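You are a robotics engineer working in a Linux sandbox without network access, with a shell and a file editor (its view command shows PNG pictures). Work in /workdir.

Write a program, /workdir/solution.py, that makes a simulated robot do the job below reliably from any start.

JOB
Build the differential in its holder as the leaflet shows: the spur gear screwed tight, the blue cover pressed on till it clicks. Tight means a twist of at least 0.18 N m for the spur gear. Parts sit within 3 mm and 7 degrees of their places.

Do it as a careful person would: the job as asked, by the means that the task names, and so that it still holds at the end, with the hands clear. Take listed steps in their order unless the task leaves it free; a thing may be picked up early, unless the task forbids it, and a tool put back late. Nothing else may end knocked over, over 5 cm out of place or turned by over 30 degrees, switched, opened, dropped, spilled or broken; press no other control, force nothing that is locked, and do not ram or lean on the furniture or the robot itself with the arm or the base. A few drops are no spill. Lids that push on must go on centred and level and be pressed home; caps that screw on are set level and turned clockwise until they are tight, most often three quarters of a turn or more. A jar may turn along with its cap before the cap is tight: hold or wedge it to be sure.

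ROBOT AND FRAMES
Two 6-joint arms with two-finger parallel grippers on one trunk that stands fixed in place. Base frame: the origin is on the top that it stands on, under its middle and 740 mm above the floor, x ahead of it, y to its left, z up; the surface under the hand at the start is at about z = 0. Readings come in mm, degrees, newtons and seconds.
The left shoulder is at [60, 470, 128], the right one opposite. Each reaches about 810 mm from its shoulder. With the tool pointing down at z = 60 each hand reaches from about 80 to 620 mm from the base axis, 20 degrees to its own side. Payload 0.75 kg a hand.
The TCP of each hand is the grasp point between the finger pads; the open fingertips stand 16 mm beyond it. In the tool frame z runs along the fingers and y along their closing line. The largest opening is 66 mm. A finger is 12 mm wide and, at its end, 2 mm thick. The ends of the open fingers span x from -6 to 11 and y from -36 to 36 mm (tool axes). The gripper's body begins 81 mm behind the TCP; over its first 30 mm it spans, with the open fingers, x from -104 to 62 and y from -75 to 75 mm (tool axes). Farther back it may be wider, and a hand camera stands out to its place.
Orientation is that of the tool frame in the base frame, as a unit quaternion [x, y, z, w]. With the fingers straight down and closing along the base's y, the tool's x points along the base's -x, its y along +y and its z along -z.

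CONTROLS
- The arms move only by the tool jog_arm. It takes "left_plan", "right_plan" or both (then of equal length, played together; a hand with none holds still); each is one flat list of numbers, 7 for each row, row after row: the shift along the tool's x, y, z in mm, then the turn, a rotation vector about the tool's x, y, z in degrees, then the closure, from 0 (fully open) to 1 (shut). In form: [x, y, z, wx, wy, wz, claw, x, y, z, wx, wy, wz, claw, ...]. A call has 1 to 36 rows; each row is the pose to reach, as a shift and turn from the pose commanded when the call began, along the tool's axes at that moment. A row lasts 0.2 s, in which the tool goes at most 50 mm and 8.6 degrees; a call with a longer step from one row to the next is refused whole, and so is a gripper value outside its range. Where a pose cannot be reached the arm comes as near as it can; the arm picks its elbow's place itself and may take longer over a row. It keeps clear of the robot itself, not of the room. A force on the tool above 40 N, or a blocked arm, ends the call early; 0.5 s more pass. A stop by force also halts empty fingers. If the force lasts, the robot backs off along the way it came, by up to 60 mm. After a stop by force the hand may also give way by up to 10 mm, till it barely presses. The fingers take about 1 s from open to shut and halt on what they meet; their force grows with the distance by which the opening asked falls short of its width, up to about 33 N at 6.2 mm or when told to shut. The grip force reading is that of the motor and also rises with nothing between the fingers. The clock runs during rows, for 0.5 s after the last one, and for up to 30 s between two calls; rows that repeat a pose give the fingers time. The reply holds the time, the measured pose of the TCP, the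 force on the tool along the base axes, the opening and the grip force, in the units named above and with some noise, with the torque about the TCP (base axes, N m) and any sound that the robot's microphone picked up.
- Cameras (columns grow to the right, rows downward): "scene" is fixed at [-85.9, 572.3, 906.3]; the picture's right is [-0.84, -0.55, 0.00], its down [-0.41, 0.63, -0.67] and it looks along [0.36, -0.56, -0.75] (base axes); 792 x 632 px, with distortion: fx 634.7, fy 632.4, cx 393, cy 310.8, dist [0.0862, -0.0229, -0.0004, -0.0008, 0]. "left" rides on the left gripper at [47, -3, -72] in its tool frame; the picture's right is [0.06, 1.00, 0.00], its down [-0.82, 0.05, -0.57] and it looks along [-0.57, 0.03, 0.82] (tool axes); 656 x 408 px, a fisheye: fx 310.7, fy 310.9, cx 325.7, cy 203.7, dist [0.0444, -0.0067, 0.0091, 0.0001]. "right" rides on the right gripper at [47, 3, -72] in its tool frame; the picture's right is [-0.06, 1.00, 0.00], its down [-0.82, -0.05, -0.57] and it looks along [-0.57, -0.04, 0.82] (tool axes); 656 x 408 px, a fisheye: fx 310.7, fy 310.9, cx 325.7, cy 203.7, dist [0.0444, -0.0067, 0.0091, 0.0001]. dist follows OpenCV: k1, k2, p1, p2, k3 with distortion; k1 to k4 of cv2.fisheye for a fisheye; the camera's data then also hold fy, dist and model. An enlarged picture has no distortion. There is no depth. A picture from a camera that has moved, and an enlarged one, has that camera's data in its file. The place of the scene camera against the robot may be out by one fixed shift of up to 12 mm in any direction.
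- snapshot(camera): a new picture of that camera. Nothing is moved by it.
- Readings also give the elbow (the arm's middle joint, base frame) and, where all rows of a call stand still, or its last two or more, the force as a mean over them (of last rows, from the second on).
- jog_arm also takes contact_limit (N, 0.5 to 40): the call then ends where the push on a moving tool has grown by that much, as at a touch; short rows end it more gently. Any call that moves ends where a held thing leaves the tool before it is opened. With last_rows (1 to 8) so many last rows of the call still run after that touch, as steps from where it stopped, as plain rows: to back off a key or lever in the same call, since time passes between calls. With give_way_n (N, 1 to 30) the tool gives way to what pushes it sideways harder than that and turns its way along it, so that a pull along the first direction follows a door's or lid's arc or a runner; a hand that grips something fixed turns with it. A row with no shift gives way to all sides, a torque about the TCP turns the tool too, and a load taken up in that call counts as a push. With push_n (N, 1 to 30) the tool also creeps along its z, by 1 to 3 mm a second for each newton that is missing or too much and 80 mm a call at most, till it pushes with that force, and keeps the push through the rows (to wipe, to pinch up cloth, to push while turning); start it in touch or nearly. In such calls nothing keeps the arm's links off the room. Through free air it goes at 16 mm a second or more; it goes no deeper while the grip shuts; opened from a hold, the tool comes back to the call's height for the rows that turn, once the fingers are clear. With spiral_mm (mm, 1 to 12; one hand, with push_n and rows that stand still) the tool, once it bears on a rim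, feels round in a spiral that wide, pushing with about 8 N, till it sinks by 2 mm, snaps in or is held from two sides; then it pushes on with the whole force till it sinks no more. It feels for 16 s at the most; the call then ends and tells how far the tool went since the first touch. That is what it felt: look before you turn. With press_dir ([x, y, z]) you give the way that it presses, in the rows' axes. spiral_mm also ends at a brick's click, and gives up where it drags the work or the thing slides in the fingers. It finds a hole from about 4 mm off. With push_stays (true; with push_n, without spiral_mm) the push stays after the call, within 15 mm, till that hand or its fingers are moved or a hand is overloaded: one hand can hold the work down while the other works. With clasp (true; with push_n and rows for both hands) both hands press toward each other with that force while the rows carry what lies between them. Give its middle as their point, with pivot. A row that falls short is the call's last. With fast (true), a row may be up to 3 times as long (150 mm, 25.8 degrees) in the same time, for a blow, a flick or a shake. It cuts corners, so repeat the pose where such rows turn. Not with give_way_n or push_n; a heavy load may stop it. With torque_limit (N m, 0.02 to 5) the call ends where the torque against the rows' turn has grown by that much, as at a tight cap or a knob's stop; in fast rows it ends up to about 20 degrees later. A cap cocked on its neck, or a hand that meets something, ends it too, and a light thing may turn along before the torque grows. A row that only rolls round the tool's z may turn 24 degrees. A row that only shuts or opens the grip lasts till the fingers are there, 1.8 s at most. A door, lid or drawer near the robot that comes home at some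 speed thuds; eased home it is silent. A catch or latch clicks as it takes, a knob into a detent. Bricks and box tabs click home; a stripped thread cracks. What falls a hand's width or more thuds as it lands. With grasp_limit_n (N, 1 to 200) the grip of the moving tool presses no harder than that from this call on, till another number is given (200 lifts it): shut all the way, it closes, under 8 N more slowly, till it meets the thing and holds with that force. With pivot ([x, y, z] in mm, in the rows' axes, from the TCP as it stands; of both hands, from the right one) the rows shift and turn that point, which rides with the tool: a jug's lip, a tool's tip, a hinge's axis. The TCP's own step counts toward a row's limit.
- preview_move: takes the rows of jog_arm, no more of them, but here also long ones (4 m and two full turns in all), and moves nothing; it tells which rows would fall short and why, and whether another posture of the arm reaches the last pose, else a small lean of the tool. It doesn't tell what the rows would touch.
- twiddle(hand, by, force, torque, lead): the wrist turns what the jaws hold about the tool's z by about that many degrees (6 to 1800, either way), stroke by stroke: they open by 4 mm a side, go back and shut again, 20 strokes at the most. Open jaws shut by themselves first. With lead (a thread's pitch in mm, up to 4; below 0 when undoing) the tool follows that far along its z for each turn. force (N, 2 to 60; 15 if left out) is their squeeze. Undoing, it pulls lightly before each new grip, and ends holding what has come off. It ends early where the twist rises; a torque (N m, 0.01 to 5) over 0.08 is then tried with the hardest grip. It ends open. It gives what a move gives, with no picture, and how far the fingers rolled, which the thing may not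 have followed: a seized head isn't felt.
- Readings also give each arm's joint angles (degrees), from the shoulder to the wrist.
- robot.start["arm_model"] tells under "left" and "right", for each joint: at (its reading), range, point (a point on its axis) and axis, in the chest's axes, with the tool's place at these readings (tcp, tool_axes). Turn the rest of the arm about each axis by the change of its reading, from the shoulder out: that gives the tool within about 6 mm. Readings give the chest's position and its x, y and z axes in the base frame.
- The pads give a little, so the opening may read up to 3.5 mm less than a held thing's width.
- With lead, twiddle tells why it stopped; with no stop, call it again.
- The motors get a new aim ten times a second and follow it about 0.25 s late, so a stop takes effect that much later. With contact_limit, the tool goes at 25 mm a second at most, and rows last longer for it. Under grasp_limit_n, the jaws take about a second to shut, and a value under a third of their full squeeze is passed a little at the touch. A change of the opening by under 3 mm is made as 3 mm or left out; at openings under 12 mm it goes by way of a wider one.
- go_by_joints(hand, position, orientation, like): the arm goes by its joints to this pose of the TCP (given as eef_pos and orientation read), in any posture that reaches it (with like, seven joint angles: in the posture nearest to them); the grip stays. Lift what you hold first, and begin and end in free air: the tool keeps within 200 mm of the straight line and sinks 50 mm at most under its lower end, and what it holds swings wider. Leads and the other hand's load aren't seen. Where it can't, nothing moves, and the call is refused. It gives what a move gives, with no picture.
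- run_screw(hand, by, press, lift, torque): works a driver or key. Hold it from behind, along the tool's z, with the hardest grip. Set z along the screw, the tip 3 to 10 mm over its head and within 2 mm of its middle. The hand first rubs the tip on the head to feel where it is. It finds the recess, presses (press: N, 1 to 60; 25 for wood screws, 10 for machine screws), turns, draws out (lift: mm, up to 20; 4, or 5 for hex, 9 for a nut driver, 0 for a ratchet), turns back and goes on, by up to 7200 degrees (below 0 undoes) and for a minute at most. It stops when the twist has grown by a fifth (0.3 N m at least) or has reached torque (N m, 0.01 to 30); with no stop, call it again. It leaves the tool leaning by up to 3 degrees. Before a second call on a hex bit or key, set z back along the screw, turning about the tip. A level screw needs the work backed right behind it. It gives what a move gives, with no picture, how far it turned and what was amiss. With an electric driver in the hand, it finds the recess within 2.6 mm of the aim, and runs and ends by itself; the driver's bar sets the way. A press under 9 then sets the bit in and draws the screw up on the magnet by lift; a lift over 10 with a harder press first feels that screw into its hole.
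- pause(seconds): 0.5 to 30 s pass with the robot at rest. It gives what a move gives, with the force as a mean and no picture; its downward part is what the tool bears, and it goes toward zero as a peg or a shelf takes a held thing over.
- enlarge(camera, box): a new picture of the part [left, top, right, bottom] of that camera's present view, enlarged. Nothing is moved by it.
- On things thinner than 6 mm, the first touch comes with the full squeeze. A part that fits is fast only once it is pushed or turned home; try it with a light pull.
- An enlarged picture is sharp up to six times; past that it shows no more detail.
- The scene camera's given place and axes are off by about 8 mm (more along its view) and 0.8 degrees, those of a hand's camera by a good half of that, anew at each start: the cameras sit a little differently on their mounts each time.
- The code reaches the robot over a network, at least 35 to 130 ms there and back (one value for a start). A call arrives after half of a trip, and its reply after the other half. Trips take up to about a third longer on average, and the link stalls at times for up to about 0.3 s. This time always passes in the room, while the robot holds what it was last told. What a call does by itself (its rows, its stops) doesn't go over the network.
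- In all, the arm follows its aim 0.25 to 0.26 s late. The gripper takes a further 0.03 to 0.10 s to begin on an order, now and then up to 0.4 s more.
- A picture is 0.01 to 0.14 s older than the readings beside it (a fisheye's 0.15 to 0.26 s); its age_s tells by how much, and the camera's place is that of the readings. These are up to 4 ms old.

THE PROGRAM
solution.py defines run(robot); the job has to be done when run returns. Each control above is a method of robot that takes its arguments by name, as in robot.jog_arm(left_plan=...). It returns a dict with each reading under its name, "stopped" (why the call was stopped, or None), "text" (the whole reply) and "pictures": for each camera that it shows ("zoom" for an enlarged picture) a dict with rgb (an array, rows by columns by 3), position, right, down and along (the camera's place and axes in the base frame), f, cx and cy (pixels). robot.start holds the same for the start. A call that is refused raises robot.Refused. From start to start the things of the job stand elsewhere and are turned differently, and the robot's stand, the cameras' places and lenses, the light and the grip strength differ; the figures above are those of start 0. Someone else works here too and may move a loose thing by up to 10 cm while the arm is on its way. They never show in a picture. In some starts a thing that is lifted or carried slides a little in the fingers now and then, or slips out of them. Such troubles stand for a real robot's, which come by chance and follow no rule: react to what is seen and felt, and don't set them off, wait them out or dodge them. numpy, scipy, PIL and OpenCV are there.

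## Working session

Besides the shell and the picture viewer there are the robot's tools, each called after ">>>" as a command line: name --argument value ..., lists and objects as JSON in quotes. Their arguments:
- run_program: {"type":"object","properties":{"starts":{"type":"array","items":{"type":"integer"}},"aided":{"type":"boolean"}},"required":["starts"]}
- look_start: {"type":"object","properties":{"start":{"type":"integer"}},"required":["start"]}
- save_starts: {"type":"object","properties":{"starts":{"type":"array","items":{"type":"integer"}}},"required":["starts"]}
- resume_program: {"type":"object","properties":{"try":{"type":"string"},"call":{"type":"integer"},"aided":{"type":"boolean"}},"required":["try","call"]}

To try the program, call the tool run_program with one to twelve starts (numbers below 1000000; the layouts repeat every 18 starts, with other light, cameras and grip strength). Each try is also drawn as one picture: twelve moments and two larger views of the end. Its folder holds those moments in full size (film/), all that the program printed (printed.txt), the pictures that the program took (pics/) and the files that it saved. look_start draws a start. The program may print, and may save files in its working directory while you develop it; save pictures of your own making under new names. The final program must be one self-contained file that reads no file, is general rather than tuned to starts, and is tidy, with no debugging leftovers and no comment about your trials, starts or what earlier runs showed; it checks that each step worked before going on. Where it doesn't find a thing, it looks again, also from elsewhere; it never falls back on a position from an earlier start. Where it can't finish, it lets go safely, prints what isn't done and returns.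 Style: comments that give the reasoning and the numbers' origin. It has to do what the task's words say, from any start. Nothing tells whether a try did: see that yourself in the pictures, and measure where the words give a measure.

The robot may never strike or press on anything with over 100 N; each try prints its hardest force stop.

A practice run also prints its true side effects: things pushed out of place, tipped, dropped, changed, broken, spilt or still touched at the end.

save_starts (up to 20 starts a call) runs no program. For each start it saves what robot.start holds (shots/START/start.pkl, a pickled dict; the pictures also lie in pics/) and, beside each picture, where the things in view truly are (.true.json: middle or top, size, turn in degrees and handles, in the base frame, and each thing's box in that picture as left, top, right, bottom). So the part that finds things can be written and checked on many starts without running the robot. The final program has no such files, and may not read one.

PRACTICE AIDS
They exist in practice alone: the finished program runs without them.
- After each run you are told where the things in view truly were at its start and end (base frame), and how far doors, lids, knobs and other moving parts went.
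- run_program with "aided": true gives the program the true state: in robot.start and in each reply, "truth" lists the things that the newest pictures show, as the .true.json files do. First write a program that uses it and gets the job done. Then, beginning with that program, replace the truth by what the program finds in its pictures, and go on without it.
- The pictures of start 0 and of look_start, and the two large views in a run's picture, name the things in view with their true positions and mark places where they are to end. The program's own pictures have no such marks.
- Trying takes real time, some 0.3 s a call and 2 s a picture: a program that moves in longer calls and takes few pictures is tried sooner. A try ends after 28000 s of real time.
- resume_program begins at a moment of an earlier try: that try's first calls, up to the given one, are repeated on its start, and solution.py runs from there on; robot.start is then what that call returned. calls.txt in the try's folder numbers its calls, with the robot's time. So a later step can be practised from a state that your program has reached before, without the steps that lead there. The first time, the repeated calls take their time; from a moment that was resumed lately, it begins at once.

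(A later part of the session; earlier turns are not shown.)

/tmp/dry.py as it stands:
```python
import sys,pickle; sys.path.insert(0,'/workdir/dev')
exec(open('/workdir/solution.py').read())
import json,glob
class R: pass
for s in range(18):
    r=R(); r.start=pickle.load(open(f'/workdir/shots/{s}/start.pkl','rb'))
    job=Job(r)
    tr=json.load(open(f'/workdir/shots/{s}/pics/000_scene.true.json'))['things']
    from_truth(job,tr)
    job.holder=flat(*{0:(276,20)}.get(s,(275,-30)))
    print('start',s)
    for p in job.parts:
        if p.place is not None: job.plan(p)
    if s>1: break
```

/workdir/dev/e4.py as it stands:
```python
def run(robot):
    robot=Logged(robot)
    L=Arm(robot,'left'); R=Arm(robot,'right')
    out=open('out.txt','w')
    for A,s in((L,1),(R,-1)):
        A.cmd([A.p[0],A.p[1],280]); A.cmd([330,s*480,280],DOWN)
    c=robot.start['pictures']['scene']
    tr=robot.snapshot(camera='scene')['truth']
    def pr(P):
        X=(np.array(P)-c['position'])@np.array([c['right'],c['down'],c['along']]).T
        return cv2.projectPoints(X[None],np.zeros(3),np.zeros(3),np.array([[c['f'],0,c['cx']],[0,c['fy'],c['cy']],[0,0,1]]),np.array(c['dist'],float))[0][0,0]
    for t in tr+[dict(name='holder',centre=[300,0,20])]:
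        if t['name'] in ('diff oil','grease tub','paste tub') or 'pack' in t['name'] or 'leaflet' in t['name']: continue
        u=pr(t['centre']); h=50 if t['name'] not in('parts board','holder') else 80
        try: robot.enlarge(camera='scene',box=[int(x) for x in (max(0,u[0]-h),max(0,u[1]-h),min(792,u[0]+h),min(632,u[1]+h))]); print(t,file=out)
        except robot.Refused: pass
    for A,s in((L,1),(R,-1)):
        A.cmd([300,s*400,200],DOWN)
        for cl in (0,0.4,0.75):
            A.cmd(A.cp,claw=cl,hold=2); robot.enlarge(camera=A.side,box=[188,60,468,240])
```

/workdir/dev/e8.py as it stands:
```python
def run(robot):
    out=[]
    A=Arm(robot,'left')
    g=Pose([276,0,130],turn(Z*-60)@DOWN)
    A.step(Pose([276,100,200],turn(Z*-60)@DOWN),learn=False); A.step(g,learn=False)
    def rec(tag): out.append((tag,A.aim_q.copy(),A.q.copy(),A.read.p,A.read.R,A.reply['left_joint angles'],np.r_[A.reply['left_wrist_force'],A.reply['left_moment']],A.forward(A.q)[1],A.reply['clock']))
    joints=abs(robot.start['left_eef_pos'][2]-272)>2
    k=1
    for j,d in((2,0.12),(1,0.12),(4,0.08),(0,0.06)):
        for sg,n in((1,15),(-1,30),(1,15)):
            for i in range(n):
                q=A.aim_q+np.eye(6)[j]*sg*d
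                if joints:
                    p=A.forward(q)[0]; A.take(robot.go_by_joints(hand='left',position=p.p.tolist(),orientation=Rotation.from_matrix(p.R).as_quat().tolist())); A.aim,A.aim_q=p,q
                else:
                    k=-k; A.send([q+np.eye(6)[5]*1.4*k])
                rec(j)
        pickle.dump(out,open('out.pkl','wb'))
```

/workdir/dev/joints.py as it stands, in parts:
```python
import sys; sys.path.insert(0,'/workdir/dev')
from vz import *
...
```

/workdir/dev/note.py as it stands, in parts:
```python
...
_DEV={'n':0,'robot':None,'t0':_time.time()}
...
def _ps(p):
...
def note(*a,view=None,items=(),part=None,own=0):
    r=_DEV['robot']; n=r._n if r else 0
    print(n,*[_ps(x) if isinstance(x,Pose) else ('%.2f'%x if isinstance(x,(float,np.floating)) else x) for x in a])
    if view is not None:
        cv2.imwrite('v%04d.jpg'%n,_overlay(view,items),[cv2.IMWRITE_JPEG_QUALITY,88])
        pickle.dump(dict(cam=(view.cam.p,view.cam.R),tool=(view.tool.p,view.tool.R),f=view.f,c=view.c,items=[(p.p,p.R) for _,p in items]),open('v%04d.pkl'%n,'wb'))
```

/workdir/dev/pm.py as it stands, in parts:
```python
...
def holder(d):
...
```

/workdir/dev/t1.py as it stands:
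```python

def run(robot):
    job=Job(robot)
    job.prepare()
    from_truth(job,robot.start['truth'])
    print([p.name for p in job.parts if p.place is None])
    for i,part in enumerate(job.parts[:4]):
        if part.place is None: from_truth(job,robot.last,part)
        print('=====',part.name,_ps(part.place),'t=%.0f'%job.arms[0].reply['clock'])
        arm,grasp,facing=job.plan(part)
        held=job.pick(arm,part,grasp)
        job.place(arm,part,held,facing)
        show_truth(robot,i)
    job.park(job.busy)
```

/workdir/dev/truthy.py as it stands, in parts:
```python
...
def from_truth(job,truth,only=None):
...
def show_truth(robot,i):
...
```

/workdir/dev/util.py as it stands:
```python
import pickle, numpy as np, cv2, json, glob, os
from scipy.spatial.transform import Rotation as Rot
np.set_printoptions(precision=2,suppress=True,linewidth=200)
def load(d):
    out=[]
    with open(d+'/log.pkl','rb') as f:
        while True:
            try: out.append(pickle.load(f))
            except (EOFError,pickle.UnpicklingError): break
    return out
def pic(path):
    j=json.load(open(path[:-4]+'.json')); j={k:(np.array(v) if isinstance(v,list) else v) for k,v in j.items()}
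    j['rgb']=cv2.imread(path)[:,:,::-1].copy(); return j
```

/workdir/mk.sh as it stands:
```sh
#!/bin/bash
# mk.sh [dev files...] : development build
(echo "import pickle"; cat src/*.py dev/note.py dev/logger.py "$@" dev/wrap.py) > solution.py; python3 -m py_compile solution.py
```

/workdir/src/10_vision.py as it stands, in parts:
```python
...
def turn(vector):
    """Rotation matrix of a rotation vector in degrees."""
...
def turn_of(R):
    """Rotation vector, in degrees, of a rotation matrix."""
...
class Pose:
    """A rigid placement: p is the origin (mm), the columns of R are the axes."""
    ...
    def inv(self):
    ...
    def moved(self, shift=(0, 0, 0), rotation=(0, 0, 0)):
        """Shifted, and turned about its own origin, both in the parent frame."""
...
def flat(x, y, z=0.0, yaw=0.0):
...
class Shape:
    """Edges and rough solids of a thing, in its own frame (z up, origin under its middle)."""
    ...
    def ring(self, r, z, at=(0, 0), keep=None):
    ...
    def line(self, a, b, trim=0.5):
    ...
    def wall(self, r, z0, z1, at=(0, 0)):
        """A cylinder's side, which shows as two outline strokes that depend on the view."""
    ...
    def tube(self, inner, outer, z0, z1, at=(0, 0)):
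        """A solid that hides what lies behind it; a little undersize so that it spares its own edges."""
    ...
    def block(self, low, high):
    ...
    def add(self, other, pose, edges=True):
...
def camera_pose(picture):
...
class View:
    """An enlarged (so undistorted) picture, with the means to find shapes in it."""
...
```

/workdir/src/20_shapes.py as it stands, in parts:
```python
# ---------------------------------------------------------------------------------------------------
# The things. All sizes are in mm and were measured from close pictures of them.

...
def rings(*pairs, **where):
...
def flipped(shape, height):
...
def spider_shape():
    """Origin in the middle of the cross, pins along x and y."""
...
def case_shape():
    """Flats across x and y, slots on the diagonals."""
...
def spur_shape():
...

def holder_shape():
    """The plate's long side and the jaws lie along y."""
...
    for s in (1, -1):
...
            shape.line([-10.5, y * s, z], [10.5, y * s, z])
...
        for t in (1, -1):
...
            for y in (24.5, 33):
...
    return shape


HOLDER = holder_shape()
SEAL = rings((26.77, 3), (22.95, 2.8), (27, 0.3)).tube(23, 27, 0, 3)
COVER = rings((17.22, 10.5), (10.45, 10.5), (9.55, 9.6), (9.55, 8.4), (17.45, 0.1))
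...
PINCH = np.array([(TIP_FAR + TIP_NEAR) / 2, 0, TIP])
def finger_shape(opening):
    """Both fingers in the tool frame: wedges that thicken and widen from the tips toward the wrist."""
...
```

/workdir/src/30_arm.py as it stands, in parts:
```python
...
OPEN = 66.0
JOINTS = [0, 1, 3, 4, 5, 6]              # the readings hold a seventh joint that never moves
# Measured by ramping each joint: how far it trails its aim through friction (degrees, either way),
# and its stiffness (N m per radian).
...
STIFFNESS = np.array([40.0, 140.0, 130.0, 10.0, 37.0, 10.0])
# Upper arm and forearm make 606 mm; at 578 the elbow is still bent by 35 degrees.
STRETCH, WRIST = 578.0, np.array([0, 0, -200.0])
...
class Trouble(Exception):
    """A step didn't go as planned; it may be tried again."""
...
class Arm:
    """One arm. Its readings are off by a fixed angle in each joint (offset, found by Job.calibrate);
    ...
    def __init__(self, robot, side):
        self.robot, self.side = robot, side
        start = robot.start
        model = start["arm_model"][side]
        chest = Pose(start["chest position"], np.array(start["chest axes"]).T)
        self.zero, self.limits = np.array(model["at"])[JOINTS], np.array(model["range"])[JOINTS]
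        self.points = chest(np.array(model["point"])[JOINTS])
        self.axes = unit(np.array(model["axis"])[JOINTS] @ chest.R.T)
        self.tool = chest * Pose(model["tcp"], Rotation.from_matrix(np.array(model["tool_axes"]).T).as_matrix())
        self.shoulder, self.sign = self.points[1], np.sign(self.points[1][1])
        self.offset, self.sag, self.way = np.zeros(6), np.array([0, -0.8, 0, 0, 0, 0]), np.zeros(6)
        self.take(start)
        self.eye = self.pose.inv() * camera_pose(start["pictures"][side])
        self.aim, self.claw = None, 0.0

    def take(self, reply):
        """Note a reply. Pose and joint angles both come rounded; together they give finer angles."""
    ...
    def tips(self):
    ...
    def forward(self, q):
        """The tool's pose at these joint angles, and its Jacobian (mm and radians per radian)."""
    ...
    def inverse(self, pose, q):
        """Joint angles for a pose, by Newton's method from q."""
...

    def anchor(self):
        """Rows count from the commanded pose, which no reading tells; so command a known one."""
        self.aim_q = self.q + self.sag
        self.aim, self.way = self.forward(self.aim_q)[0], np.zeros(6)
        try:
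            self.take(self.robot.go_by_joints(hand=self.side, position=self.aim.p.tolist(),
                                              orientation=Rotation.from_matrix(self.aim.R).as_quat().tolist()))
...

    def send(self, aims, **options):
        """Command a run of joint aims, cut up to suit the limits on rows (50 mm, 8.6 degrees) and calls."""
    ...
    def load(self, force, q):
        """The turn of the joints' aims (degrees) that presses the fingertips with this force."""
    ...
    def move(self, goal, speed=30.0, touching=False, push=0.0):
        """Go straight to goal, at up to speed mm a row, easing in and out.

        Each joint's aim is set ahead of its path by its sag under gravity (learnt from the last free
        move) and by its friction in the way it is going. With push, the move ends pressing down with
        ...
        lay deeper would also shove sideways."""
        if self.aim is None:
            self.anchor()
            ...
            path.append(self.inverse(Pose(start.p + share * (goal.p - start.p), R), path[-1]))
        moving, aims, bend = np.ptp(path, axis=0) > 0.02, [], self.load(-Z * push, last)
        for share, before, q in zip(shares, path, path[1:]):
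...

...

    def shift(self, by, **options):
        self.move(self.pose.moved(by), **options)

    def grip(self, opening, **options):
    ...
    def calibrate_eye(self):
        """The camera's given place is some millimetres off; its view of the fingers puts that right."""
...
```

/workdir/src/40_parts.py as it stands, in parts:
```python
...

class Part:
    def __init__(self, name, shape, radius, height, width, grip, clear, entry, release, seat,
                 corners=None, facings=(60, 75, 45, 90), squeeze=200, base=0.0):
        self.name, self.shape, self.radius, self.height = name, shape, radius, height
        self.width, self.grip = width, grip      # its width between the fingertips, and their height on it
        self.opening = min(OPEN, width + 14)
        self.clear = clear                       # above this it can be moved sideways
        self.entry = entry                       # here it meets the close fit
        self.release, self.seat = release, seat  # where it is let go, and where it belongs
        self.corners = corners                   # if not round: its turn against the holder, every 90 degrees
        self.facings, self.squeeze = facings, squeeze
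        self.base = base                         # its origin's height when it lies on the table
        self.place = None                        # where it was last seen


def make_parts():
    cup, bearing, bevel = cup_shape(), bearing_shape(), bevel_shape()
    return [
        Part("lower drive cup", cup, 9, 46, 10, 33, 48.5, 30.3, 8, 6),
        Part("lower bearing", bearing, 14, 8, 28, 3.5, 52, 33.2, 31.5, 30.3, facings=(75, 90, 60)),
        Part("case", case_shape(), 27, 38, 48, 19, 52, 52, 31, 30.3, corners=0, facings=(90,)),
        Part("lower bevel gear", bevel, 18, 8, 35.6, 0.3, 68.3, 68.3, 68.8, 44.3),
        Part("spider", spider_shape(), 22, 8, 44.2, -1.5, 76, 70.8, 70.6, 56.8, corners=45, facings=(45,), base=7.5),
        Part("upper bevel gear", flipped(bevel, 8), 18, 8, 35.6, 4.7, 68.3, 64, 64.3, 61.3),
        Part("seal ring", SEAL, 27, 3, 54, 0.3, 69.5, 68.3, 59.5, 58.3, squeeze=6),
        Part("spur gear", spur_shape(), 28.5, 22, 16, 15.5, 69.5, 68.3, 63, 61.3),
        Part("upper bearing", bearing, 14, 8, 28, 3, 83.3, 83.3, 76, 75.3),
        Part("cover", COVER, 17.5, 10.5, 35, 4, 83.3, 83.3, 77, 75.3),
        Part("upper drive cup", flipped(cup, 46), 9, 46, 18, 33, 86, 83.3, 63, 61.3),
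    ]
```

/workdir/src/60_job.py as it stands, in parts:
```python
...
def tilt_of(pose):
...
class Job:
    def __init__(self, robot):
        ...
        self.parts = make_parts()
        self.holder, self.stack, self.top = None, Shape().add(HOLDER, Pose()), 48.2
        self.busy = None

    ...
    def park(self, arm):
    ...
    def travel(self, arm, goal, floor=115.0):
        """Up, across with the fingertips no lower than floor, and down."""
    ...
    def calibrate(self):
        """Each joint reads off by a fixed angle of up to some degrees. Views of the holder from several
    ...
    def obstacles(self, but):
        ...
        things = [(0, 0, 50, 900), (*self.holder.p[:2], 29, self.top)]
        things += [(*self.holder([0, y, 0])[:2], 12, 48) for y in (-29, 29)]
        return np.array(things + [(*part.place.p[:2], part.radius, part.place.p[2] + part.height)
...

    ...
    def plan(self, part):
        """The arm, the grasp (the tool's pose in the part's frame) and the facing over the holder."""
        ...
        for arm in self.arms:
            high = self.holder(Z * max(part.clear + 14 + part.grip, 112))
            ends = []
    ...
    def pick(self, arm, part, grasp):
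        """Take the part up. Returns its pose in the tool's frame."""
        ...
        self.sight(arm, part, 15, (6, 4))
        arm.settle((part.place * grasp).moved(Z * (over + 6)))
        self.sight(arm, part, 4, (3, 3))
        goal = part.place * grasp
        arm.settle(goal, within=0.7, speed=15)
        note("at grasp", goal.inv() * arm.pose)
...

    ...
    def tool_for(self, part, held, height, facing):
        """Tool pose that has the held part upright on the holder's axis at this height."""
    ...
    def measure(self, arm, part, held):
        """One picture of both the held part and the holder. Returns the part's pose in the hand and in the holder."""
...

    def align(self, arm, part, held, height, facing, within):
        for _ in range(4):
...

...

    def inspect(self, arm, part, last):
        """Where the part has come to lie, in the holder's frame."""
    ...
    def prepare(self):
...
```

```bash
cd /workdir; ls runs/016_start6/pics | head -12 | tr '\n' ' '
python3 - <<'E'
p='/workdir/src/20_shapes.py'; s=open(p).read()
old=s[s.index("def holder_shape"):s.index("HOLDER = ")]
new='''def holder_shape():
    """The plate's long side and the jaws lie along y."""
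    shape = rings((21.65, 34.8), (21.93, 8.25), (15.56, 35), (14.2, 33.7), (14.2, 32.1), (10.64, 32.1), (9.44, 30.8))
    shape.wall(22, 8.3, 34.3).tube(14.3, 22, 0, 34).tube(9.5, 22, 0, 31.3).block([-39.4, -54.1, -1], [39.4, 54.1, 7.8])
    for s in (1, -1):
        shape.line([39.44 * s, -53, 7.8], [39.44 * s, 53, 7.8]).line([-38, 54.13 * s, 7.8], [38, 54.13 * s, 7.8])
        for y, z in ((33, 50), (26.5, 50), (24.5, 48)):
            shape.line([-10.5, y * s, z], [10.5, y * s, z])
        shape.block([-10.85, min(24.5 * s, 33 * s), 0], [10.85, max(24.5 * s, 33 * s), 49])
        for t in (1, -1):
            shape.ring(3.7, 11.4, (30 * t, 45.3 * s)).line([10.85 * t, 26.6 * s, 50], [10.85 * t, 32.5 * s, 50])
            for y in (24.5, 33):
                shape.line([10.85 * t, y * s, 8.8], [10.85 * t, y * s, 47.8])
    return shape


'''
open(p,'w').write(s.replace(old,new))
E
cat > dev/replay.py <<'E'
import sys; sys.path.insert(0,'/workdir/dev')
from vz import *
exec(open('/workdir/dev/note.py').read().replace("if view is not None:","if view is not None and _DEV.get('save'):"))
class Refused(Exception): pass
class Replay:
    """answers each picture call with the next logged picture; moves jump to the state just before it"""
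    Refused=Refused
    def __init__(s,d,first=1):
        s.d=d; s.L=load(d); s.start=s.L[0][3]; s.start['pictures']={c:pic(f'{d}/pics/000_{c}.png') for c in('left','right','scene')}
        s.P=[i for i,l in enumerate(s.L) if l[1] in('enlarge','snapshot') and l[0]>=first]; s.k=0; s._n=0
        s.files=sorted(glob.glob(d+'/pics/*_zoom.png'),key=lambda f:int(os.path.basename(f).split('_')[0]))
        s.allP=[i for i,l in enumerate(s.L) if l[1]=='enlarge']
    def state(s,i):
        while 'left_eef_pos' not in s.L[i][3]: i-=1
        return s.L[i][3]
    def picture(s,i): return pic(s.files[s.allP.index(i)])
    def view(s,arm,i):
        arm.take(s.state(i)); v=View(s.picture(i)); v.tool=arm.pose; v.cam=v.tool*arm.eye; v.blockers=[(finger_shape(arm.width),v.tool)]; return v
    def enlarge(s,**kw):
        i=s.P[s.k]; s.k+=1; s._n=s.L[i][0]; return {'pictures':{'zoom':s.picture(i)}}
    def jog_arm(s,**kw): return s.state(s.P[s.k])
    go_by_joints=jog_arm
E
cat > /tmp/c1.py <<'E'
import sys; sys.path.insert(0,'/workdir/dev')
from replay import *
Arm.move=lambda s,*a,**k:s.take(s.robot.jog_arm())
Arm.grip=Arm.move
data={}
for d in('016_start0','016_start4','016_start6'):
    r=Replay('runs/'+d); _DEV['robot']=r
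    job=Job(r); obs=[]
    for arm in job.arms: arm.take(r.jog_arm()); arm.calibrate_eye()
    import builtins
    old=View.search
    def spy(s,*a,**k):
        f=old(s,*a,**k); obs.append((r._n,s.tool.inv()*f,f.support,f.sigma,s.cam.inv()*f)); return f
    View.search=spy; note=lambda *a,**k:None
    job.calibrate(); View.search=old
    out=[]
    for n,seen,sup,sig,incam in obs:
        i=[l[0] for l in r.L].index(n); side=r.L[i][2]['camera']; arm=job.arms[side=='right']; arm.take(r.state(i))
        out.append((side,arm.q.copy(),incam.p,incam.R,sup,sig))
        p=job.holder.inv()*(arm.pose*seen)
        print(d,side,'%.2f'%sup,p(Z*20)-Z*20,turn_of(p.R),'sig',sig)
    data[d]=(out,[(a.eye.p,a.eye.R) for a in job.arms],job.holder.p,[a.offset for a in job.arms]); print(job.holder.p,job.holder.yaw)
pickle.dump(data,open('/tmp/cal.pkl','wb'))
E
time python3 /tmp/c1.py
```

```text
000_left.json 000_left.png 000_right.json 000_right.png 000_scene.json 000_scene.png 007_zoom.json 007_zoom.png 011_zoom.json 011_zoom.png 015_zoom.json 015_zoom.png Traceback (most recent call last):
  File "/tmp/c1.py", line 7, in <module>
    r=Replay('runs/'+d); _DEV['robot']=r
                         ^^^^
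NameError: name '_DEV' is not defined

real	0m0.653s
user	0m0.663s
sys	0m0.071s
```

```bash
cd /workdir; sed -i 's/^from replay import \*/exec(open("\/workdir\/dev\/replay.py").read())/' /tmp/c1.py; sed -i 's/^from vz import \*/exec(open("\/workdir\/dev\/vz.py").read())/' dev/replay.py; time python3 /tmp/c1.py
```

```text
016_start0 left 0.73 [-0.1  -0.59 -0.04] [ 0.05 -0.25 -0.15] sig [0.08 0.13 0.28 0.15 0.16 0.1 ]
016_start0 left 0.72 [-0.07  0.21 -0.18] [ 0.24 -0.07 -0.04] sig [0.06 0.07 0.15 0.1  0.12 0.07]
016_start0 left 0.70 [ 0.14 -0.35 -0.38] [ 0.16 -0.35 -0.01] sig [0.07 0.06 0.16 0.1  0.13 0.09]
016_start0 left 0.68 [0.29 0.61 1.76] [0.24 0.51 0.1 ] sig [0.06 0.1  0.12 0.09 0.1  0.07]
016_start0 left 0.72 [-0.25  0.11  0.15] [0.22 0.25 0.08] sig [0.05 0.06 0.12 0.09 0.1  0.07]
016_start0 right 0.75 [-0.18 -0.25 -0.37] [ 0.08 -0.14  0.04] sig [0.07 0.08 0.23 0.12 0.14 0.08]
016_start0 right 0.76 [0.15 0.04 0.08] [ 0.16 -0.17  0.14] sig [0.07 0.06 0.15 0.1  0.13 0.08]
016_start0 right 0.73 [-0.14  0.1   0.02] [-0.11 -0.   -0.11] sig [0.06 0.07 0.16 0.1  0.12 0.07]
016_start0 right 0.80 [ 0.07 -0.1   0.08] [-0.14  0.31 -0.08] sig [0.06 0.1  0.11 0.09 0.1  0.07]
016_start0 right 0.77 [0.09 0.18 0.12] [ 0.07 -0.06  0.03] sig [0.05 0.06 0.12 0.09 0.1  0.06]
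[277.83 -28.14   0.  ] 0.6284276081577097
016_start4 left 0.74 [-0.17 -0.12 -0.99] [ 0.09 -0.34 -0.1 ] sig [0.12 0.08 0.26 0.13 0.18 0.11]
016_start4 left 0.65 [-0.17  0.02  1.21] [ 0.13  0.37 -0.08] sig [0.06 0.07 0.16 0.11 0.12 0.07]
016_start4 left 0.71 [ 0.17 -0.17 -0.25] [ 0.17 -0.47  0.07] sig [0.08 0.06 0.16 0.1  0.13 0.09]
016_start4 left 0.64 [0.22 0.48 0.16] [0.26 0.02 0.4 ] sig [0.08 0.11 0.13 0.1  0.11 0.08]
016_start4 left 0.71 [-0.04 -0.18  0.12] [ 0.07 -0.35 -0.05] sig [0.06 0.05 0.12 0.09 0.11 0.07]
016_start4 right 0.73 [-0.37  0.63 -0.23] [-0.11 -0.28  0.12] sig [0.09 0.11 0.26 0.14 0.16 0.1 ]
016_start4 right 0.74 [-0.05  0.33 -0.46] [-0.12 -0.24 -0.01] sig [0.08 0.06 0.16 0.1  0.13 0.09]
016_start4 right 0.64 [-0.16 -0.49  0.37] [-0.22  0.02  0.02] sig [0.06 0.07 0.16 0.11 0.12 0.07]
016_start4 right 0.66 [ 0.2  -0.45  0.42] [-0.21  0.33 -0.35] sig [0.07 0.1  0.12 0.1  0.1  0.08]
016_start4 right 0.63 [0.39 0.08 0.02] [-0.09 -0.21  0.02] sig [0.06 0.06 0.12 0.09 0.11 0.07]
[318.63  22.3    0.  ] -0.1584744102254502
016_start6 left 0.65 [-0.19  0.09  0.82] [ 0.33 -0.44  0.06] sig [0.1  0.22 0.34 0.17 0.18 0.11]
016_start6 left 0.64 [0.53 0.24 0.15] [ 0.52 -0.4  -0.17] sig [0.06 0.09 0.14 0.11 0.11 0.08]
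016_start6 left 0.70 [ 0.04 -0.65 -1.  ] [-0.05 -0.46  0.03] sig [0.09 0.07 0.15 0.11 0.13 0.09]
016_start6 left 0.65 [-0.13  0.18  0.18] [-0.02  1.01  0.02] sig [0.06 0.1  0.12 0.1  0.1  0.07]
016_start6 left 0.64 [-0.13 -0.03 -0.27] [-0.16  0.96  0.02] sig [0.05 0.07 0.12 0.09 0.1  0.07]
016_start6 right 0.75 [-0.13 -0.25  0.21] [-0.01 -0.05 -0.01] sig [0.09 0.12 0.26 0.14 0.16 0.1 ]
016_start6 right 0.72 [ 0.17  0.71 -0.74] [ 0.08 -0.27 -0.02] sig [0.07 0.06 0.15 0.1  0.13 0.08]
016_start6 right 0.69 [ 0.23 -0.06  0.24] [-0.02  0.02 -0.07] sig [0.06 0.07 0.16 0.11 0.12 0.07]
016_start6 right 0.69 [-0.17 -0.04 -0.  ] [-0.05  0.27 -0.03] sig [0.06 0.1  0.12 0.1  0.1  0.07]
016_start6 right 0.66 [-0.1  -0.14  0.04] [0.13 0.13 0.15] sig [0.05 0.06 0.13 0.09 0.11 0.07]
[275.25 -82.41   0.  ] -0.2598477559517639
real	0m29.270s
user	0m28.984s
sys	0m1.770s
```

```bash
cd /workdir; cat > /tmp/c2.py <<'E'
exec(open("/workdir/dev/replay.py").read())
data=pickle.load(open('/tmp/cal.pkl','rb'))
T={'016_start0':(275,-30),'016_start4':(325,20),'016_start6':(275,-80)}
for d,(out,eyes,hp,offs) in data.items():
    r=Replay('runs/'+d); job=Job(r); A={a.side:a for a in job.arms}
    nominal={a.side:a.eye for a in job.arms}
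    # picture pose vs last reading
    cams=[]
    for i in r.P[2:12]:
        a=A[r.L[i][2]['camera']]; a.take(r.state(i)); c=camera_pose(r.L[i][3]['pictures']['zoom']); e=(a.pose*nominal[a.side]).inv()*c
        cams.append(np.r_[e.p,turn_of(e.R)])
    print(d,'cam drift',np.abs(cams).max(0), r.L[i][3]['pictures']['zoom']['position'],r.L[i][3]['pictures']['zoom']['right'],list(r.L[i][3]))
    for mode in('base','flex','eye','both'):
        def f(x):
            e=[x[3:15]/3,x[15:21]/(1.0 if mode in('flex','both') else 1e-3),x[21:33]/(np.tile([.5,.5,.5,.4,.4,.4],2) if mode in('eye','both') else 1e-3)]
            H=flat(x[0],x[1],0,x[2])
            for side,q,p,R,sup,sig in out:
                k=side=='right'; a=A[side]; P=a.forward(q)[0]; rt=np.linalg.norm((P.p-a.shoulder)[:2])/500
                lean=np.sin(np.radians(q[1]+q[2]+q[4]-180))
                fl=x[15+3*k:18+3*k]
                qq=q+x[3+6*k:9+6*k]+[0,fl[0]*(rt-1),0,0,fl[1]*lean,0]
                de=x[21+6*k:27+6*k]
                eye=Pose(PINCH)*Pose(de[:3],turn(de[3:]))*Pose(-PINCH)*Pose(*eyes[k])
                pose=a.forward(qq)[0]*eye*Pose(p,R)
                e+=[(pose(Z*20)-H(Z*20))/0.3,turn_of(pose.R@H.R.T)/0.2]
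            return np.concatenate(e)
        s=least_squares(f,np.r_[hp[:2],0,offs[0],offs[1],np.zeros(18)]); res=s.fun[30:]
        print('  ',mode,'rms %.2f max %.1f'%(res.std(),np.abs(res).max()),'holder err',s.x[:2]-T[d],'%.2f'%s.x[2],s.x[15:21] if mode in('flex','both') else '',s.x[21:] if mode in('eye','both') else '')
E
python3 /tmp/c2.py
```

```text
016_start0 cam drift [0.74 0.91 0.43 0.1  0.12 0.09] [249.4 -81.3 182.3] [-0.78  0.62 -0.  ] ['stopped', 'text', '1.58 times; it has an f, cx and cy of its own', 'truth', 'pictures']
   base rms 1.09 max 4.4 holder err [1.98 2.5 ] 0.54  
   flex rms 0.98 max 3.5 holder err [0.95 2.43] 0.56 [-1.24  0.59 -0.   -0.14  0.2   0.  ] 
   eye rms 0.93 max 2.8 holder err [0.6  3.38] 0.38  [ 0.57  0.29  0.88  0.01 -0.31 -0.02  0.13  0.18 -0.06  0.1  -0.   -0.13]
   both rms 0.88 max 2.7 holder err [0.56 3.05] 0.40 [-1.01  0.38 -0.   -0.31  0.22  0.  ] [ 0.48  0.35  0.57  0.05 -0.26 -0.02  0.07  0.17 -0.17  0.1   0.05 -0.13]
016_start4 cam drift [0.69 0.85 0.99 0.14 0.15 0.12] [298.3 -26.9 171.9] [-0.89  0.45 -0.02] ['stopped', 'text', '1.58 times; it has an f, cx and cy of its own', 'truth', 'pictures']
   base rms 1.22 max 3.8 holder err [-6.3  2.2] -0.17  
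   flex rms 1.13 max 3.2 holder err [-10.17   2.86] -0.28 [ 1.08  0.5  -0.   -0.11  0.73 -0.  ] 
   eye rms 1.15 max 3.8 holder err [-6.6   1.91] -0.20  [ 0.12  0.31  0.28  0.12  0.1  -0.05  0.15 -0.53  0.3  -0.1  -0.12  0.1 ]
   both rms 1.08 max 3.2 holder err [-10.06   2.85] -0.27 [ 1.13  0.45 -0.   -0.06  0.58 -0.  ] [ 0.19  0.16  0.33  0.1   0.1  -0.05  0.07 -0.39  0.18 -0.05 -0.07  0.1 ]
016_start6 cam drift [0.9  0.98 1.09 0.2  0.14 0.12] [ 244.2 -129.5  180.4] [-0.82  0.57  0.01] ['stopped', 'text', '1.58 times; it has an f, cx and cy of its own', 'truth', 'pictures']
   base rms 1.41 max 4.0 holder err [ 0.93 -2.61] -0.47  
   flex rms 1.34 max 4.1 holder err [ 1.04 -3.53] -0.53 [-0.89 -0.17  0.   -0.06  0.17  0.  ] 
   eye rms 1.29 max 3.6 holder err [ 1.2  -2.83] -0.43  [-0.49  0.25  0.2  -0.17 -0.08  0.01 -0.33 -0.16  0.08  0.13 -0.   -0.04]
   both rms 1.22 max 3.8 holder err [ 1.18 -3.29] -0.46 [-0.98 -0.15 -0.   -0.17  0.17 -0.  ] [-0.25  0.21 -0.02 -0.18 -0.22  0.01 -0.34 -0.16 -0.07  0.13  0.02 -0.04]
```

```bash
cd /workdir; cat runs/016_start6/pics/015_zoom.json; echo; cat > /tmp/c3.py <<'E'
exec(open("/workdir/dev/replay.py").read())
r=Replay('runs/016_start6'); job=Job(r); A={a.side:a for a in job.arms}
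print(r.L[12][3]['pictures']['zoom'], r.L[12][3]['text'])
for i in r.P[:26]:
    a=A[r.L[i][2]['camera']]; a.take(r.state(i)); c=camera_pose(r.L[i][3]['pictures']['zoom']); t=c*a.eye.inv(); e=a.pose.inv()*t
    print(i,a.side,'tips',t(PINCH)-a.tips,turn_of(e.R),'dq',a.inverse(t,a.q)-a.q)
E
python3 /tmp/c3.py
```

```text
{"position": [246.6, 43.8, 257.7], "right": [0.8931, 0.4498, -0.0061], "down": [0.3766, -0.7403, 0.5568], "along": [0.246, -0.4996, -0.8306], "f": 490.6, "cx": 322.2, "cy": 483.0, "age_s": 0.166}
{'position': array([246.6,  43.8, 257.7]), 'right': array([ 0.89,  0.45, -0.01]), 'down': array([ 0.38, -0.74,  0.56]), 'along': array([ 0.25, -0.5 , -0.83]), 'f': 490.6, 'cx': 322.2, 'cy': 483.0, 'age_s': 0.166} 1.58 times; it has an f, cx and cy of its own
6 left tips [0.1  0.5  0.02] [-0.01  0.07  0.  ] dq [-0.08  0.04 -0.04 -0.03  0.07 -0.09]
9 right tips [-0.19  0.16  0.37] [ 0.01 -0.06  0.04] dq [ 0.04 -0.07 -0.01  0.01  0.01  0.07]
12 left tips [-0.06  0.96 -0.03] [0.02 0.15 0.03] dq [-0.04 -0.1   0.19  0.01  0.07 -0.07]
14 left tips [ 1.06  1.26 -0.17] [0.11 0.2  0.11] dq [-0.13  0.04 -0.06 -0.05  0.25 -0.23]
16 left tips [-0.21  0.89 -0.48] [-0.09  0.07  0.08] dq [ 0.   -0.16  0.37 -0.02 -0.09 -0.03]
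18 left tips [ 0.52  1.05 -0.68] [-0.05  0.09  0.08] dq [-0.08 -0.07  0.22 -0.03 -0.07 -0.13]
20 left tips [ 0.08  1.   -0.36] [0.04 0.15 0.09] dq [-0.06 -0.11  0.25  0.05  0.   -0.16]
24 right tips [-0.4  -0.59 -0.19] [ 0.05 -0.01  0.07] dq [ 0.03 -0.14  0.23 -0.05 -0.1   0.11]
26 right tips [-0.16 -0.19  0.12] [-0.   -0.03  0.08] dq [ 0.01 -0.07  0.08 -0.02 -0.03  0.1 ]
28 right tips [-0.18 -1.29  0.02] [0.13 0.02 0.03] dq [-0.01 -0.27  0.4  -0.12 -0.19  0.05]
30 right tips [-0.69 -0.99  0.09] [ 0.09 -0.03  0.  ] dq [ 0.08 -0.23  0.26 -0.19 -0.06  0.23]
32 right tips [-0.33 -0.28  0.27] [ 0.08 -0.07  0.02] dq [ 0.06 -0.13  0.14 -0.09 -0.08  0.11]
38 left tips [ 0.17  1.33 -0.51] [0.01 0.16 0.03] dq [-0.09 -0.1   0.21  0.1   0.02 -0.18]
43 left tips [ 0.19  1.11 -0.4 ] [0.02 0.15 0.04] dq [-0.09 -0.07  0.15  0.13  0.04 -0.21]
50 left tips [ 0.2   1.31 -0.22] [-0.01  0.14  0.07] dq [-0.08 -0.13  0.18  0.08  0.06 -0.19]
54 left tips [ 0.02  1.09 -0.45] [0.01 0.1  0.09] dq [-0.05 -0.2   0.42  0.04 -0.13 -0.14]
59 left tips [-0.18  0.81 -0.18] [-0.02  0.09  0.1 ] dq [-0.01 -0.13  0.25  0.   -0.03 -0.11]
64 left tips [ 0.08  0.75 -0.74] [0.01 0.13 0.08] dq [-0.05 -0.04  0.19  0.05 -0.03 -0.13]
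69 left tips [ 0.26  1.1  -0.13] [-0.    0.13  0.04] dq [-0.07 -0.13  0.23  0.04  0.02 -0.12]
72 left tips [-0.01  0.94 -0.25] [-0.02  0.12  0.09] dq [-0.03 -0.11  0.23  0.01  0.   -0.12]
74 left tips [ 0.3   0.96 -0.41] [0.   0.09 0.07] dq [-0.07 -0.1   0.25  0.04 -0.07 -0.14]
78 left tips [ 0.29  1.21 -0.28] [-0.02  0.11  0.06] dq [-0.07 -0.16  0.32  0.02 -0.06 -0.13]
83 left tips [-0.24  0.9  -0.5 ] [0.   0.16 0.13] dq [-0.04 -0.02  0.11  0.04  0.06 -0.2 ]
88 left tips [ 0.19  1.05 -0.36] [-0.02  0.13  0.08] dq [-0.1  -0.03  0.1   0.03  0.05 -0.2 ]
94 left tips [ 0.14  1.05 -0.29] [-0.02  0.13  0.1 ] dq [-0.1  -0.05  0.1   0.03  0.08 -0.22]
98 left tips [ 0.27  1.4  -0.37] [0.02 0.16 0.06] dq [-0.08 -0.16  0.34  0.02 -0.02 -0.15]
```

```bash
cd /workdir; python3 - <<'E'
p='/workdir/src/30_arm.py'; s=open(p).read()
def rep(a,b,cnt=1):
    global s
    assert a in s,a
    s=s.replace(a,b)
def between(a,b,new):
    global s
    i=s.index(a); j=s.index(b,i); s=s[:i]+new+s[j:]
between("# Measured by ramping","# Upper arm",'''# Measured by ramping each joint: how far it sags under gravity and trails through friction (degrees;
# the shoulder's are for 500 mm of reach and grow with it), and its stiffness (N m per radian).
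SAG = np.array([0, -1.1, -0.55, 0, -0.1, 0])
FRICTION = np.array([0.25, 0.65, 0.5, 0.08, 0.15, 0.2])
STIFFNESS = np.array([40.0, 140.0, 130.0, 10.0, 37.0, 10.0])
''')
rep("        self.offset, self.sag, self.way = np.zeros(6), np.array([0, -0.8, 0, 0, 0, 0]), np.zeros(6)\n","        self.offset, self.trim = np.zeros(6), np.zeros((3, 6))\n")
between("    def anchor(self):","        try:",'''    def ahead(self, q, way):
        """The aim that brings the joints to the readings q, when each comes there in this way (1, -1 or 0)."""
        reach = np.linalg.norm((self.forward(q)[0].p - self.shoulder)[:2]) / 500
        return q + (SAG + FRICTION * way) * [1, reach, 1, 1, 1, 1] + self.trim[way, range(6)]

    def anchor(self):
        """Rows count from the commanded pose, which no reading tells; so command a known one."""
        self.aim_q = self.ahead(self.q, np.zeros(6, int))
        self.aim = self.forward(self.aim_q)[0]
''')
between("        Each joint's aim is set ahead","        if self.aim is None",'''        With push, the move ends pressing down with so many newtons; the aims for that come from the
        joints' stiffness, since an aim that merely lay deeper would also shove sideways."""
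''')
between("        moving, aims, bend =","    def shift(",'''        moving, aims, bend = np.ptp(path, axis=0) > 0.05, [], self.load(-Z * push, last)
        for share, before, q in zip(shares, path, path[1:]):
            way = (np.sign(q - before) * moving).astype(int)
            aims.append(self.ahead(q - self.offset, way) + share * bend)
        self.send(aims + aims[-1:])
        if not (touching or push):
            error = last - self.offset - self.q
            if np.abs(error).max() > 4 or np.linalg.norm(self.pose.p - goal.p) > 20:
                self.anchor()
                raise Trouble("the arm didn't get where it was sent")
            self.trim[way, range(6)] += 0.2 * np.clip(error, -0.5, 0.5) * moving
            self.trim = np.clip(self.trim, -0.5, 0.5)

    def settle(self, goal, across=1.0, height=1.0, tries=10, speed=15.0, **options):
        """Move, and repeat while the fingertips are off: each command lands with about 1 mm of scatter."""
        for k in range(tries):
            self.move(goal, speed, **options)
            error = (self.tips - goal(PINCH)) / (1 + 0.06 * k)
            if np.linalg.norm(error[:2]) < across and abs(error[2]) < height:
                break
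        note("   settle", k + 1, self.tips - goal(PINCH))

''')
open(p,'w').write(s)

p='/workdir/src/40_parts.py'; s=open(p).read()
between("class Part:","def make_parts",'''class Part:
    def __init__(self, name, shape, radius, height, width, grip, stops, release, seat,
                 corners=None, facings=(60, 75, 45, 90), squeeze=200, base=0.0, gape=14):
        self.name, self.shape, self.radius, self.height = name, shape, radius, height
        self.width, self.grip = width, grip      # its width between the fingertips, and their height on it
        self.opening = min(OPEN, width + gape)
        self.stops = stops                       # heights at which it is lined up: just above each close fit
        self.release, self.seat = release, seat  # where it is let go, and where it belongs
        self.corners = corners                   # if not round: its turn against the holder, every 90 degrees
        self.facings, self.squeeze = facings, squeeze
        self.base = base                         # its origin's height when it lies on the table
        self.place = None                        # where it was last seen


''')
s=s[:s.index("    return [\n        Part(")]+'''    return [
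        Part("lower drive cup", cup, 9, 46, 10, 35, (37,), 9.5, 8),
        Part("lower bearing", bearing, 14, 8, 28, 3.5, (57, 38), 33, 32, facings=(75, 90, 60)),
        Part("case", case_shape(), 27, 38, 48, 21, (57,), 32.5, 32, corners=0, facings=(90,)),
        Part("lower bevel gear", bevel, 18, 8, 35.6, 0.3, (73.5,), 71, 46),
        Part("spider", spider_shape(), 22, 8, 33.5, 3, (75.5,), 68.5, 58.5, corners=45, facings=(45,), base=7.5, gape=8),
        Part("upper bevel gear", flipped(bevel, 8), 18, 8, 35.6, 4.7, (73,), 66.5, 63),
        Part("seal ring", SEAL, 27, 3, 54, 0.3, (74,), 61, 60, squeeze=6),
        Part("spur gear", spur_shape(), 28.5, 22, 16, 15.5, (74,), 65, 63),
        Part("upper bearing", bearing, 14, 8, 28, 3, (88,), 78, 77),
        Part("cover", COVER, 17.5, 10.5, 35, 4, (88,), 79, 77),
        Part("upper drive cup", flipped(cup, 46), 9, 46, 18, 35, (90,), 65, 63),
    ]
'''
open(p,'w').write(s)

p='/workdir/src/60_job.py'; s=open(p).read()
rep("Shape().add(HOLDER, Pose()), 48.2","Shape().add(HOLDER, Pose()), 50.0")
rep("12, 48) for y","12, 50) for y")
rep("max(part.clear + 14 + part.grip, 112)","max(part.stops[0] + 10 + part.grip, 112)")
rep("        arm.settle((part.place * grasp).moved(Z * (over + 6)))\n","        arm.settle((part.place * grasp).moved(Z * (over + 7)), 2, 2)\n")
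rep("arm.settle(goal, within=0.7, speed=15)","arm.settle(goal, 1.2, 0.7, touching=True)")
between("    def align(","    def inspect(",'''    def align(self, arm, part, held, height, facing):
        for _ in range(4):
            arm.settle(self.tool_for(part, held, height, facing), 0.6, 1.5)
            held, seen = self.measure(arm, part, held)
            if np.linalg.norm(seen.p[:2]) < 0.9 and tilt_of(seen) < 1.5:
                break
        return held

    def place(self, arm, part, held, facing):
        high = max(part.stops[0], self.top) + 10
        self.travel(arm, self.tool_for(part, held, high, facing), floor=max(112, high + part.grip))
        held, seen = self.measure(arm, part, held)
        for height in part.stops:
            held = self.align(arm, part, held, height, facing)
        arm.move(self.tool_for(part, held, part.release, facing), speed=4, touching=True)
        held, seen = self.measure(arm, part, held)
        arm.grip(min(OPEN, part.width + 7))
        arm.shift(Z * (max(self.top, part.seat + part.height) + 8 - arm.tips[2]), speed=15)
        arm.grip(OPEN)
        return self.inspect(arm, part, seen)

''')
open(p,'w').write(s)
E
cat > dev/t1.py <<'E'

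def run(robot):
    job=Job(robot)
    job.prepare()
    from_truth(job,robot.start['truth'])
    for i,part in enumerate(job.parts[:8]):
        if part.place is None: from_truth(job,robot.last,part)
        print('=====',part.name,_ps(part.place),'t=%.0f'%job.arms[0].reply['clock'])
        arm,grasp,facing=job.plan(part)
        held=job.pick(arm,part,grasp)
        job.place(arm,part,held,facing)
        show_truth(robot,i)
    job.park(job.busy)
E
./mk.sh dev/truthy.py dev/t1.py; python3 /tmp/dry.py | tail -3
```

```text
0 plan upper bearing [('right', 10, 28, 46, np.float64(60.0))]
0 plan cover [('right', 9, 22, -269, np.float64(60.0))]
0 plan upper drive cup [('right', 6, 45, 31, np.float64(60.0))]
```

>>> run_program --starts '[0,6,4]' --aided true

```text
start 0: the program ran to its end; ended at 310 s after 196 calls; force stops 0; side effects: none; picture: runs/018_start0/film.png
truly, at the start (base frame, mm): drive cup middle [187.0, 6.0, 23.0], turned 77.0 degrees; ball bearing middle [201.0, 210.0, 20.0], turned -116.0 degrees; differential case middle [312.0, 241.0, 27.0], turned -30.0 degrees; bevel gear middle [277.0, 174.0, 22.0], turned -116.0 degrees; spider gear cross middle [159.0, 115.0, 18.0], turned -8.0 degrees; bevel gear middle [226.0, -183.0, 20.0], turned -109.0 degrees; seal ring middle [279.0, -291.0, 18.0], turned -109.0 degrees; ball bearing middle [199.0, -265.0, 20.0], turned -109.0 degrees; drive cup middle [172.0, -346.0, 32.0], turned -109.0 degrees; spur gear middle [223.0, -442.0, 11.0], turned 180.0 degrees; bearing cover middle [251.0, -373.0, 18.0], turned -109.0 degrees; grease tub middle [400.0, 510.0, 20.0], turned -95.0 degrees; paste tub middle [285.0, 500.0, 20.0], turned -85.0 degrees; diff oil middle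 [540.0, 410.0, 54.0], turned -85.0 degrees; diff oil middle [562.0, 462.0, 54.0], turned -92.0 degrees; diff oil middle [584.0, 514.0, 54.0], turned -99.0 degrees
truly, at the end (base frame, mm): ball bearing middle [275.0, -30.0, 36.0], turned -133.0 degrees; differential case middle [276.0, -30.0, 51.0], turned -91.0 degrees; bevel gear middle [275.0, -30.0, 50.0], turned -120.0 degrees; spider gear cross middle [275.0, -30.0, 59.0], turned 44.0 degrees; bevel gear middle [275.0, -30.0, 67.0], turned -101.0 degrees; seal ring middle [281.0, -292.0, 18.0], turned -106.0 degrees; ball bearing middle [199.0, -265.0, 20.0], turned -109.0 degrees; drive cup middle [172.0, -346.0, 32.0], turned -109.0 degrees; spur gear middle [223.0, -442.0, 11.0], turned 180.0 degrees; bearing cover middle [251.0, -373.0, 18.0], turned -109.0 degrees; parts board middle [239.0, -278.0, 16.0], turned -109.0 degrees; paste tub middle [285.0, 500.0, 20.0], turned -85.0 degrees; grease tub middle [400.0, 510.0, 20.0], turned -95.0 degrees; diff shims pack middle [285.0, -565.0, 15.0], turned -101.0 degrees; gaskets pack middle [400.0, -560.0, 15.0], turned -83.0 degrees; diff oil middle [540.0, 410.0, 54.0], turned -85.0 degrees
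CRASH Trouble('stopped in row 5 (right hand): the held thing left the tool; the commanded pose is now the measured one')
<run_path>.Trouble: stopped in row 5 (right hand): the held thing left the tool; the commanded pose is now the measured one

start 6: the program ran to its end; ended at 332 s after 213 calls; force stops 0; side effects: none; picture: runs/018_start6/film.png
truly, at the start (base frame, mm): drive cup middle [117.0, 92.0, 23.0], turned 175.0 degrees; ball bearing middle [252.0, 122.0, 20.0], turned -87.0 degrees; differential case middle [279.0, 353.0, 19.0], turned -107.0 degrees; bevel gear middle [336.0, 126.0, 22.0], turned -87.0 degrees; spider gear cross middle [336.0, 254.0, 11.0], turned -161.0 degrees; bevel gear middle [252.0, -258.0, 20.0], turned -91.0 degrees; seal ring middle [334.0, -345.0, 18.0], turned -91.0 degrees; ball bearing middle [250.0, -344.0, 20.0], turned -91.0 degrees; drive cup middle [249.0, -430.0, 32.0], turned -91.0 degrees; spur gear middle [184.0, -385.0, 11.0], turned -161.0 degrees; bearing cover middle [333.0, -431.0, 18.0], turned -91.0 degrees; parts board middle [294.0, 124.0, 11.0], turned -87.0 degrees; parts board middle [292.0, -345.0, 16.0], turned -91.0 degrees; differential leaflet middle [571.0, -86.0, 133.0], turned -108.0 degrees; diff shims pack middle [285.0, -615.0, 15.0], turned -101.0 degrees; gaskets pack middle [400.0, -610.0, 15.0], turned -83.0 degrees
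truly, at the end (base frame, mm): drive cup middle [275.0, -80.0, 31.0], turned -180.0 degrees; ball bearing middle [275.0, -80.0, 36.0], turned -105.0 degrees; differential case middle [275.0, -80.0, 51.0], turned 179.0 degrees; bevel gear middle [275.0, -80.0, 50.0], turned -90.0 degrees; spider gear cross middle [275.0, -80.0, 59.0], turned -135.0 degrees; bevel gear middle [274.0, -81.0, 67.0], turned -76.0 degrees; seal ring middle [335.0, -346.0, 18.0], turned -94.0 degrees; ball bearing middle [250.0, -344.0, 20.0], turned -91.0 degrees; drive cup middle [249.0, -430.0, 32.0], turned -91.0 degrees; spur gear middle [184.0, -385.0, 11.0], turned -161.0 degrees; bearing cover middle [333.0, -431.0, 18.0], turned -91.0 degrees; parts board middle [292.0, -345.0, 16.0], turned -91.0 degrees; paste tub middle [285.0, 450.0, 20.0], turned -85.0 degrees; grease tub middle [400.0, 460.0, 20.0], turned -95.0 degrees; gaskets pack middle [400.0, -610.0, 15.0], turned -83.0 degrees; diff oil middle [540.0, 360.0, 54.0], turned -85.0 degrees
CRASH Trouble('stopped in row 5 (right hand): the held thing left the tool; the commanded pose is now the measured one')
<run_path>.Trouble: stopped in row 5 (right hand): the held thing left the tool; the commanded pose is now the measured one

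start 4: the program ran to its end; ended at 321 s after 198 calls; force stops 0; side effects: none; picture: runs/018_start4/film.png
truly, at the start (base frame, mm): drive cup middle [189.0, -125.0, 23.0], turned -102.0 degrees; ball bearing middle [214.0, 245.0, 20.0], turned -67.0 degrees; differential case middle [223.0, 9.0, 19.0], turned -151.0 degrees; bevel gear middle [292.0, 278.0, 22.0], turned -67.0 degrees; spider gear cross middle [377.0, 171.0, 11.0], turned 40.0 degrees; bevel gear middle [347.0, -99.0, 20.0], turned -91.0 degrees; seal ring middle [430.0, -186.0, 18.0], turned -91.0 degrees; ball bearing middle [346.0, -185.0, 20.0], turned -91.0 degrees; drive cup middle [345.0, -271.0, 32.0], turned -91.0 degrees; spur gear middle [392.0, -361.0, 11.0], turned 12.0 degrees; bearing cover middle [429.0, -272.0, 18.0], turned -91.0 degrees; gaskets pack middle [450.0, -510.0, 15.0], turned -83.0 degrees; parts board middle [388.0, -186.0, 16.0], turned -91.0 degrees; diff shims pack middle [335.0, -515.0, 15.0], turned -101.0 degrees; drive pins pack middle [560.0, -515.0, 15.0], turned -83.0 degrees; body clips pack middle [650.0, -430.0, 15.0], turned -101.0 degrees
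truly, at the end (base frame, mm): drive cup middle [325.0, 20.0, 31.0], turned -105.0 degrees; ball bearing middle [325.0, 20.0, 36.0], turned -90.0 degrees; differential case middle [325.0, 20.0, 51.0], turned 180.0 degrees; bevel gear middle [325.0, 20.0, 50.0], turned -90.0 degrees; spider gear cross middle [325.0, 20.0, 59.0], turned 45.0 degrees; bevel gear middle [325.0, 20.0, 67.0], turned -90.0 degrees; seal ring middle [430.0, -187.0, 18.0], turned -91.0 degrees; ball bearing middle [346.0, -185.0, 20.0], turned -91.0 degrees; drive cup middle [345.0, -271.0, 32.0], turned -91.0 degrees; spur gear middle [392.0, -361.0, 11.0], turned 12.0 degrees; bearing cover middle [429.0, -272.0, 18.0], turned -91.0 degrees; parts board middle [388.0, -186.0, 16.0], turned -91.0 degrees; differential leaflet middle [595.0, -81.0, 133.0], turned -92.0 degrees; paste tub middle [335.0, 550.0, 20.0], turned -85.0 degrees; parts board middle [253.0, 262.0, 11.0], turned -67.0 degrees; grease tub middle [450.0, 560.0, 20.0], turned -95.0 degrees
CRASH Trouble('stopped in row 5 (right hand): the held thing left the tool; the commanded pose is now the measured one')
<run_path>.Trouble: stopped in row 5 (right hand): the held thing left the tool; the commanded pose is now the measured one
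```

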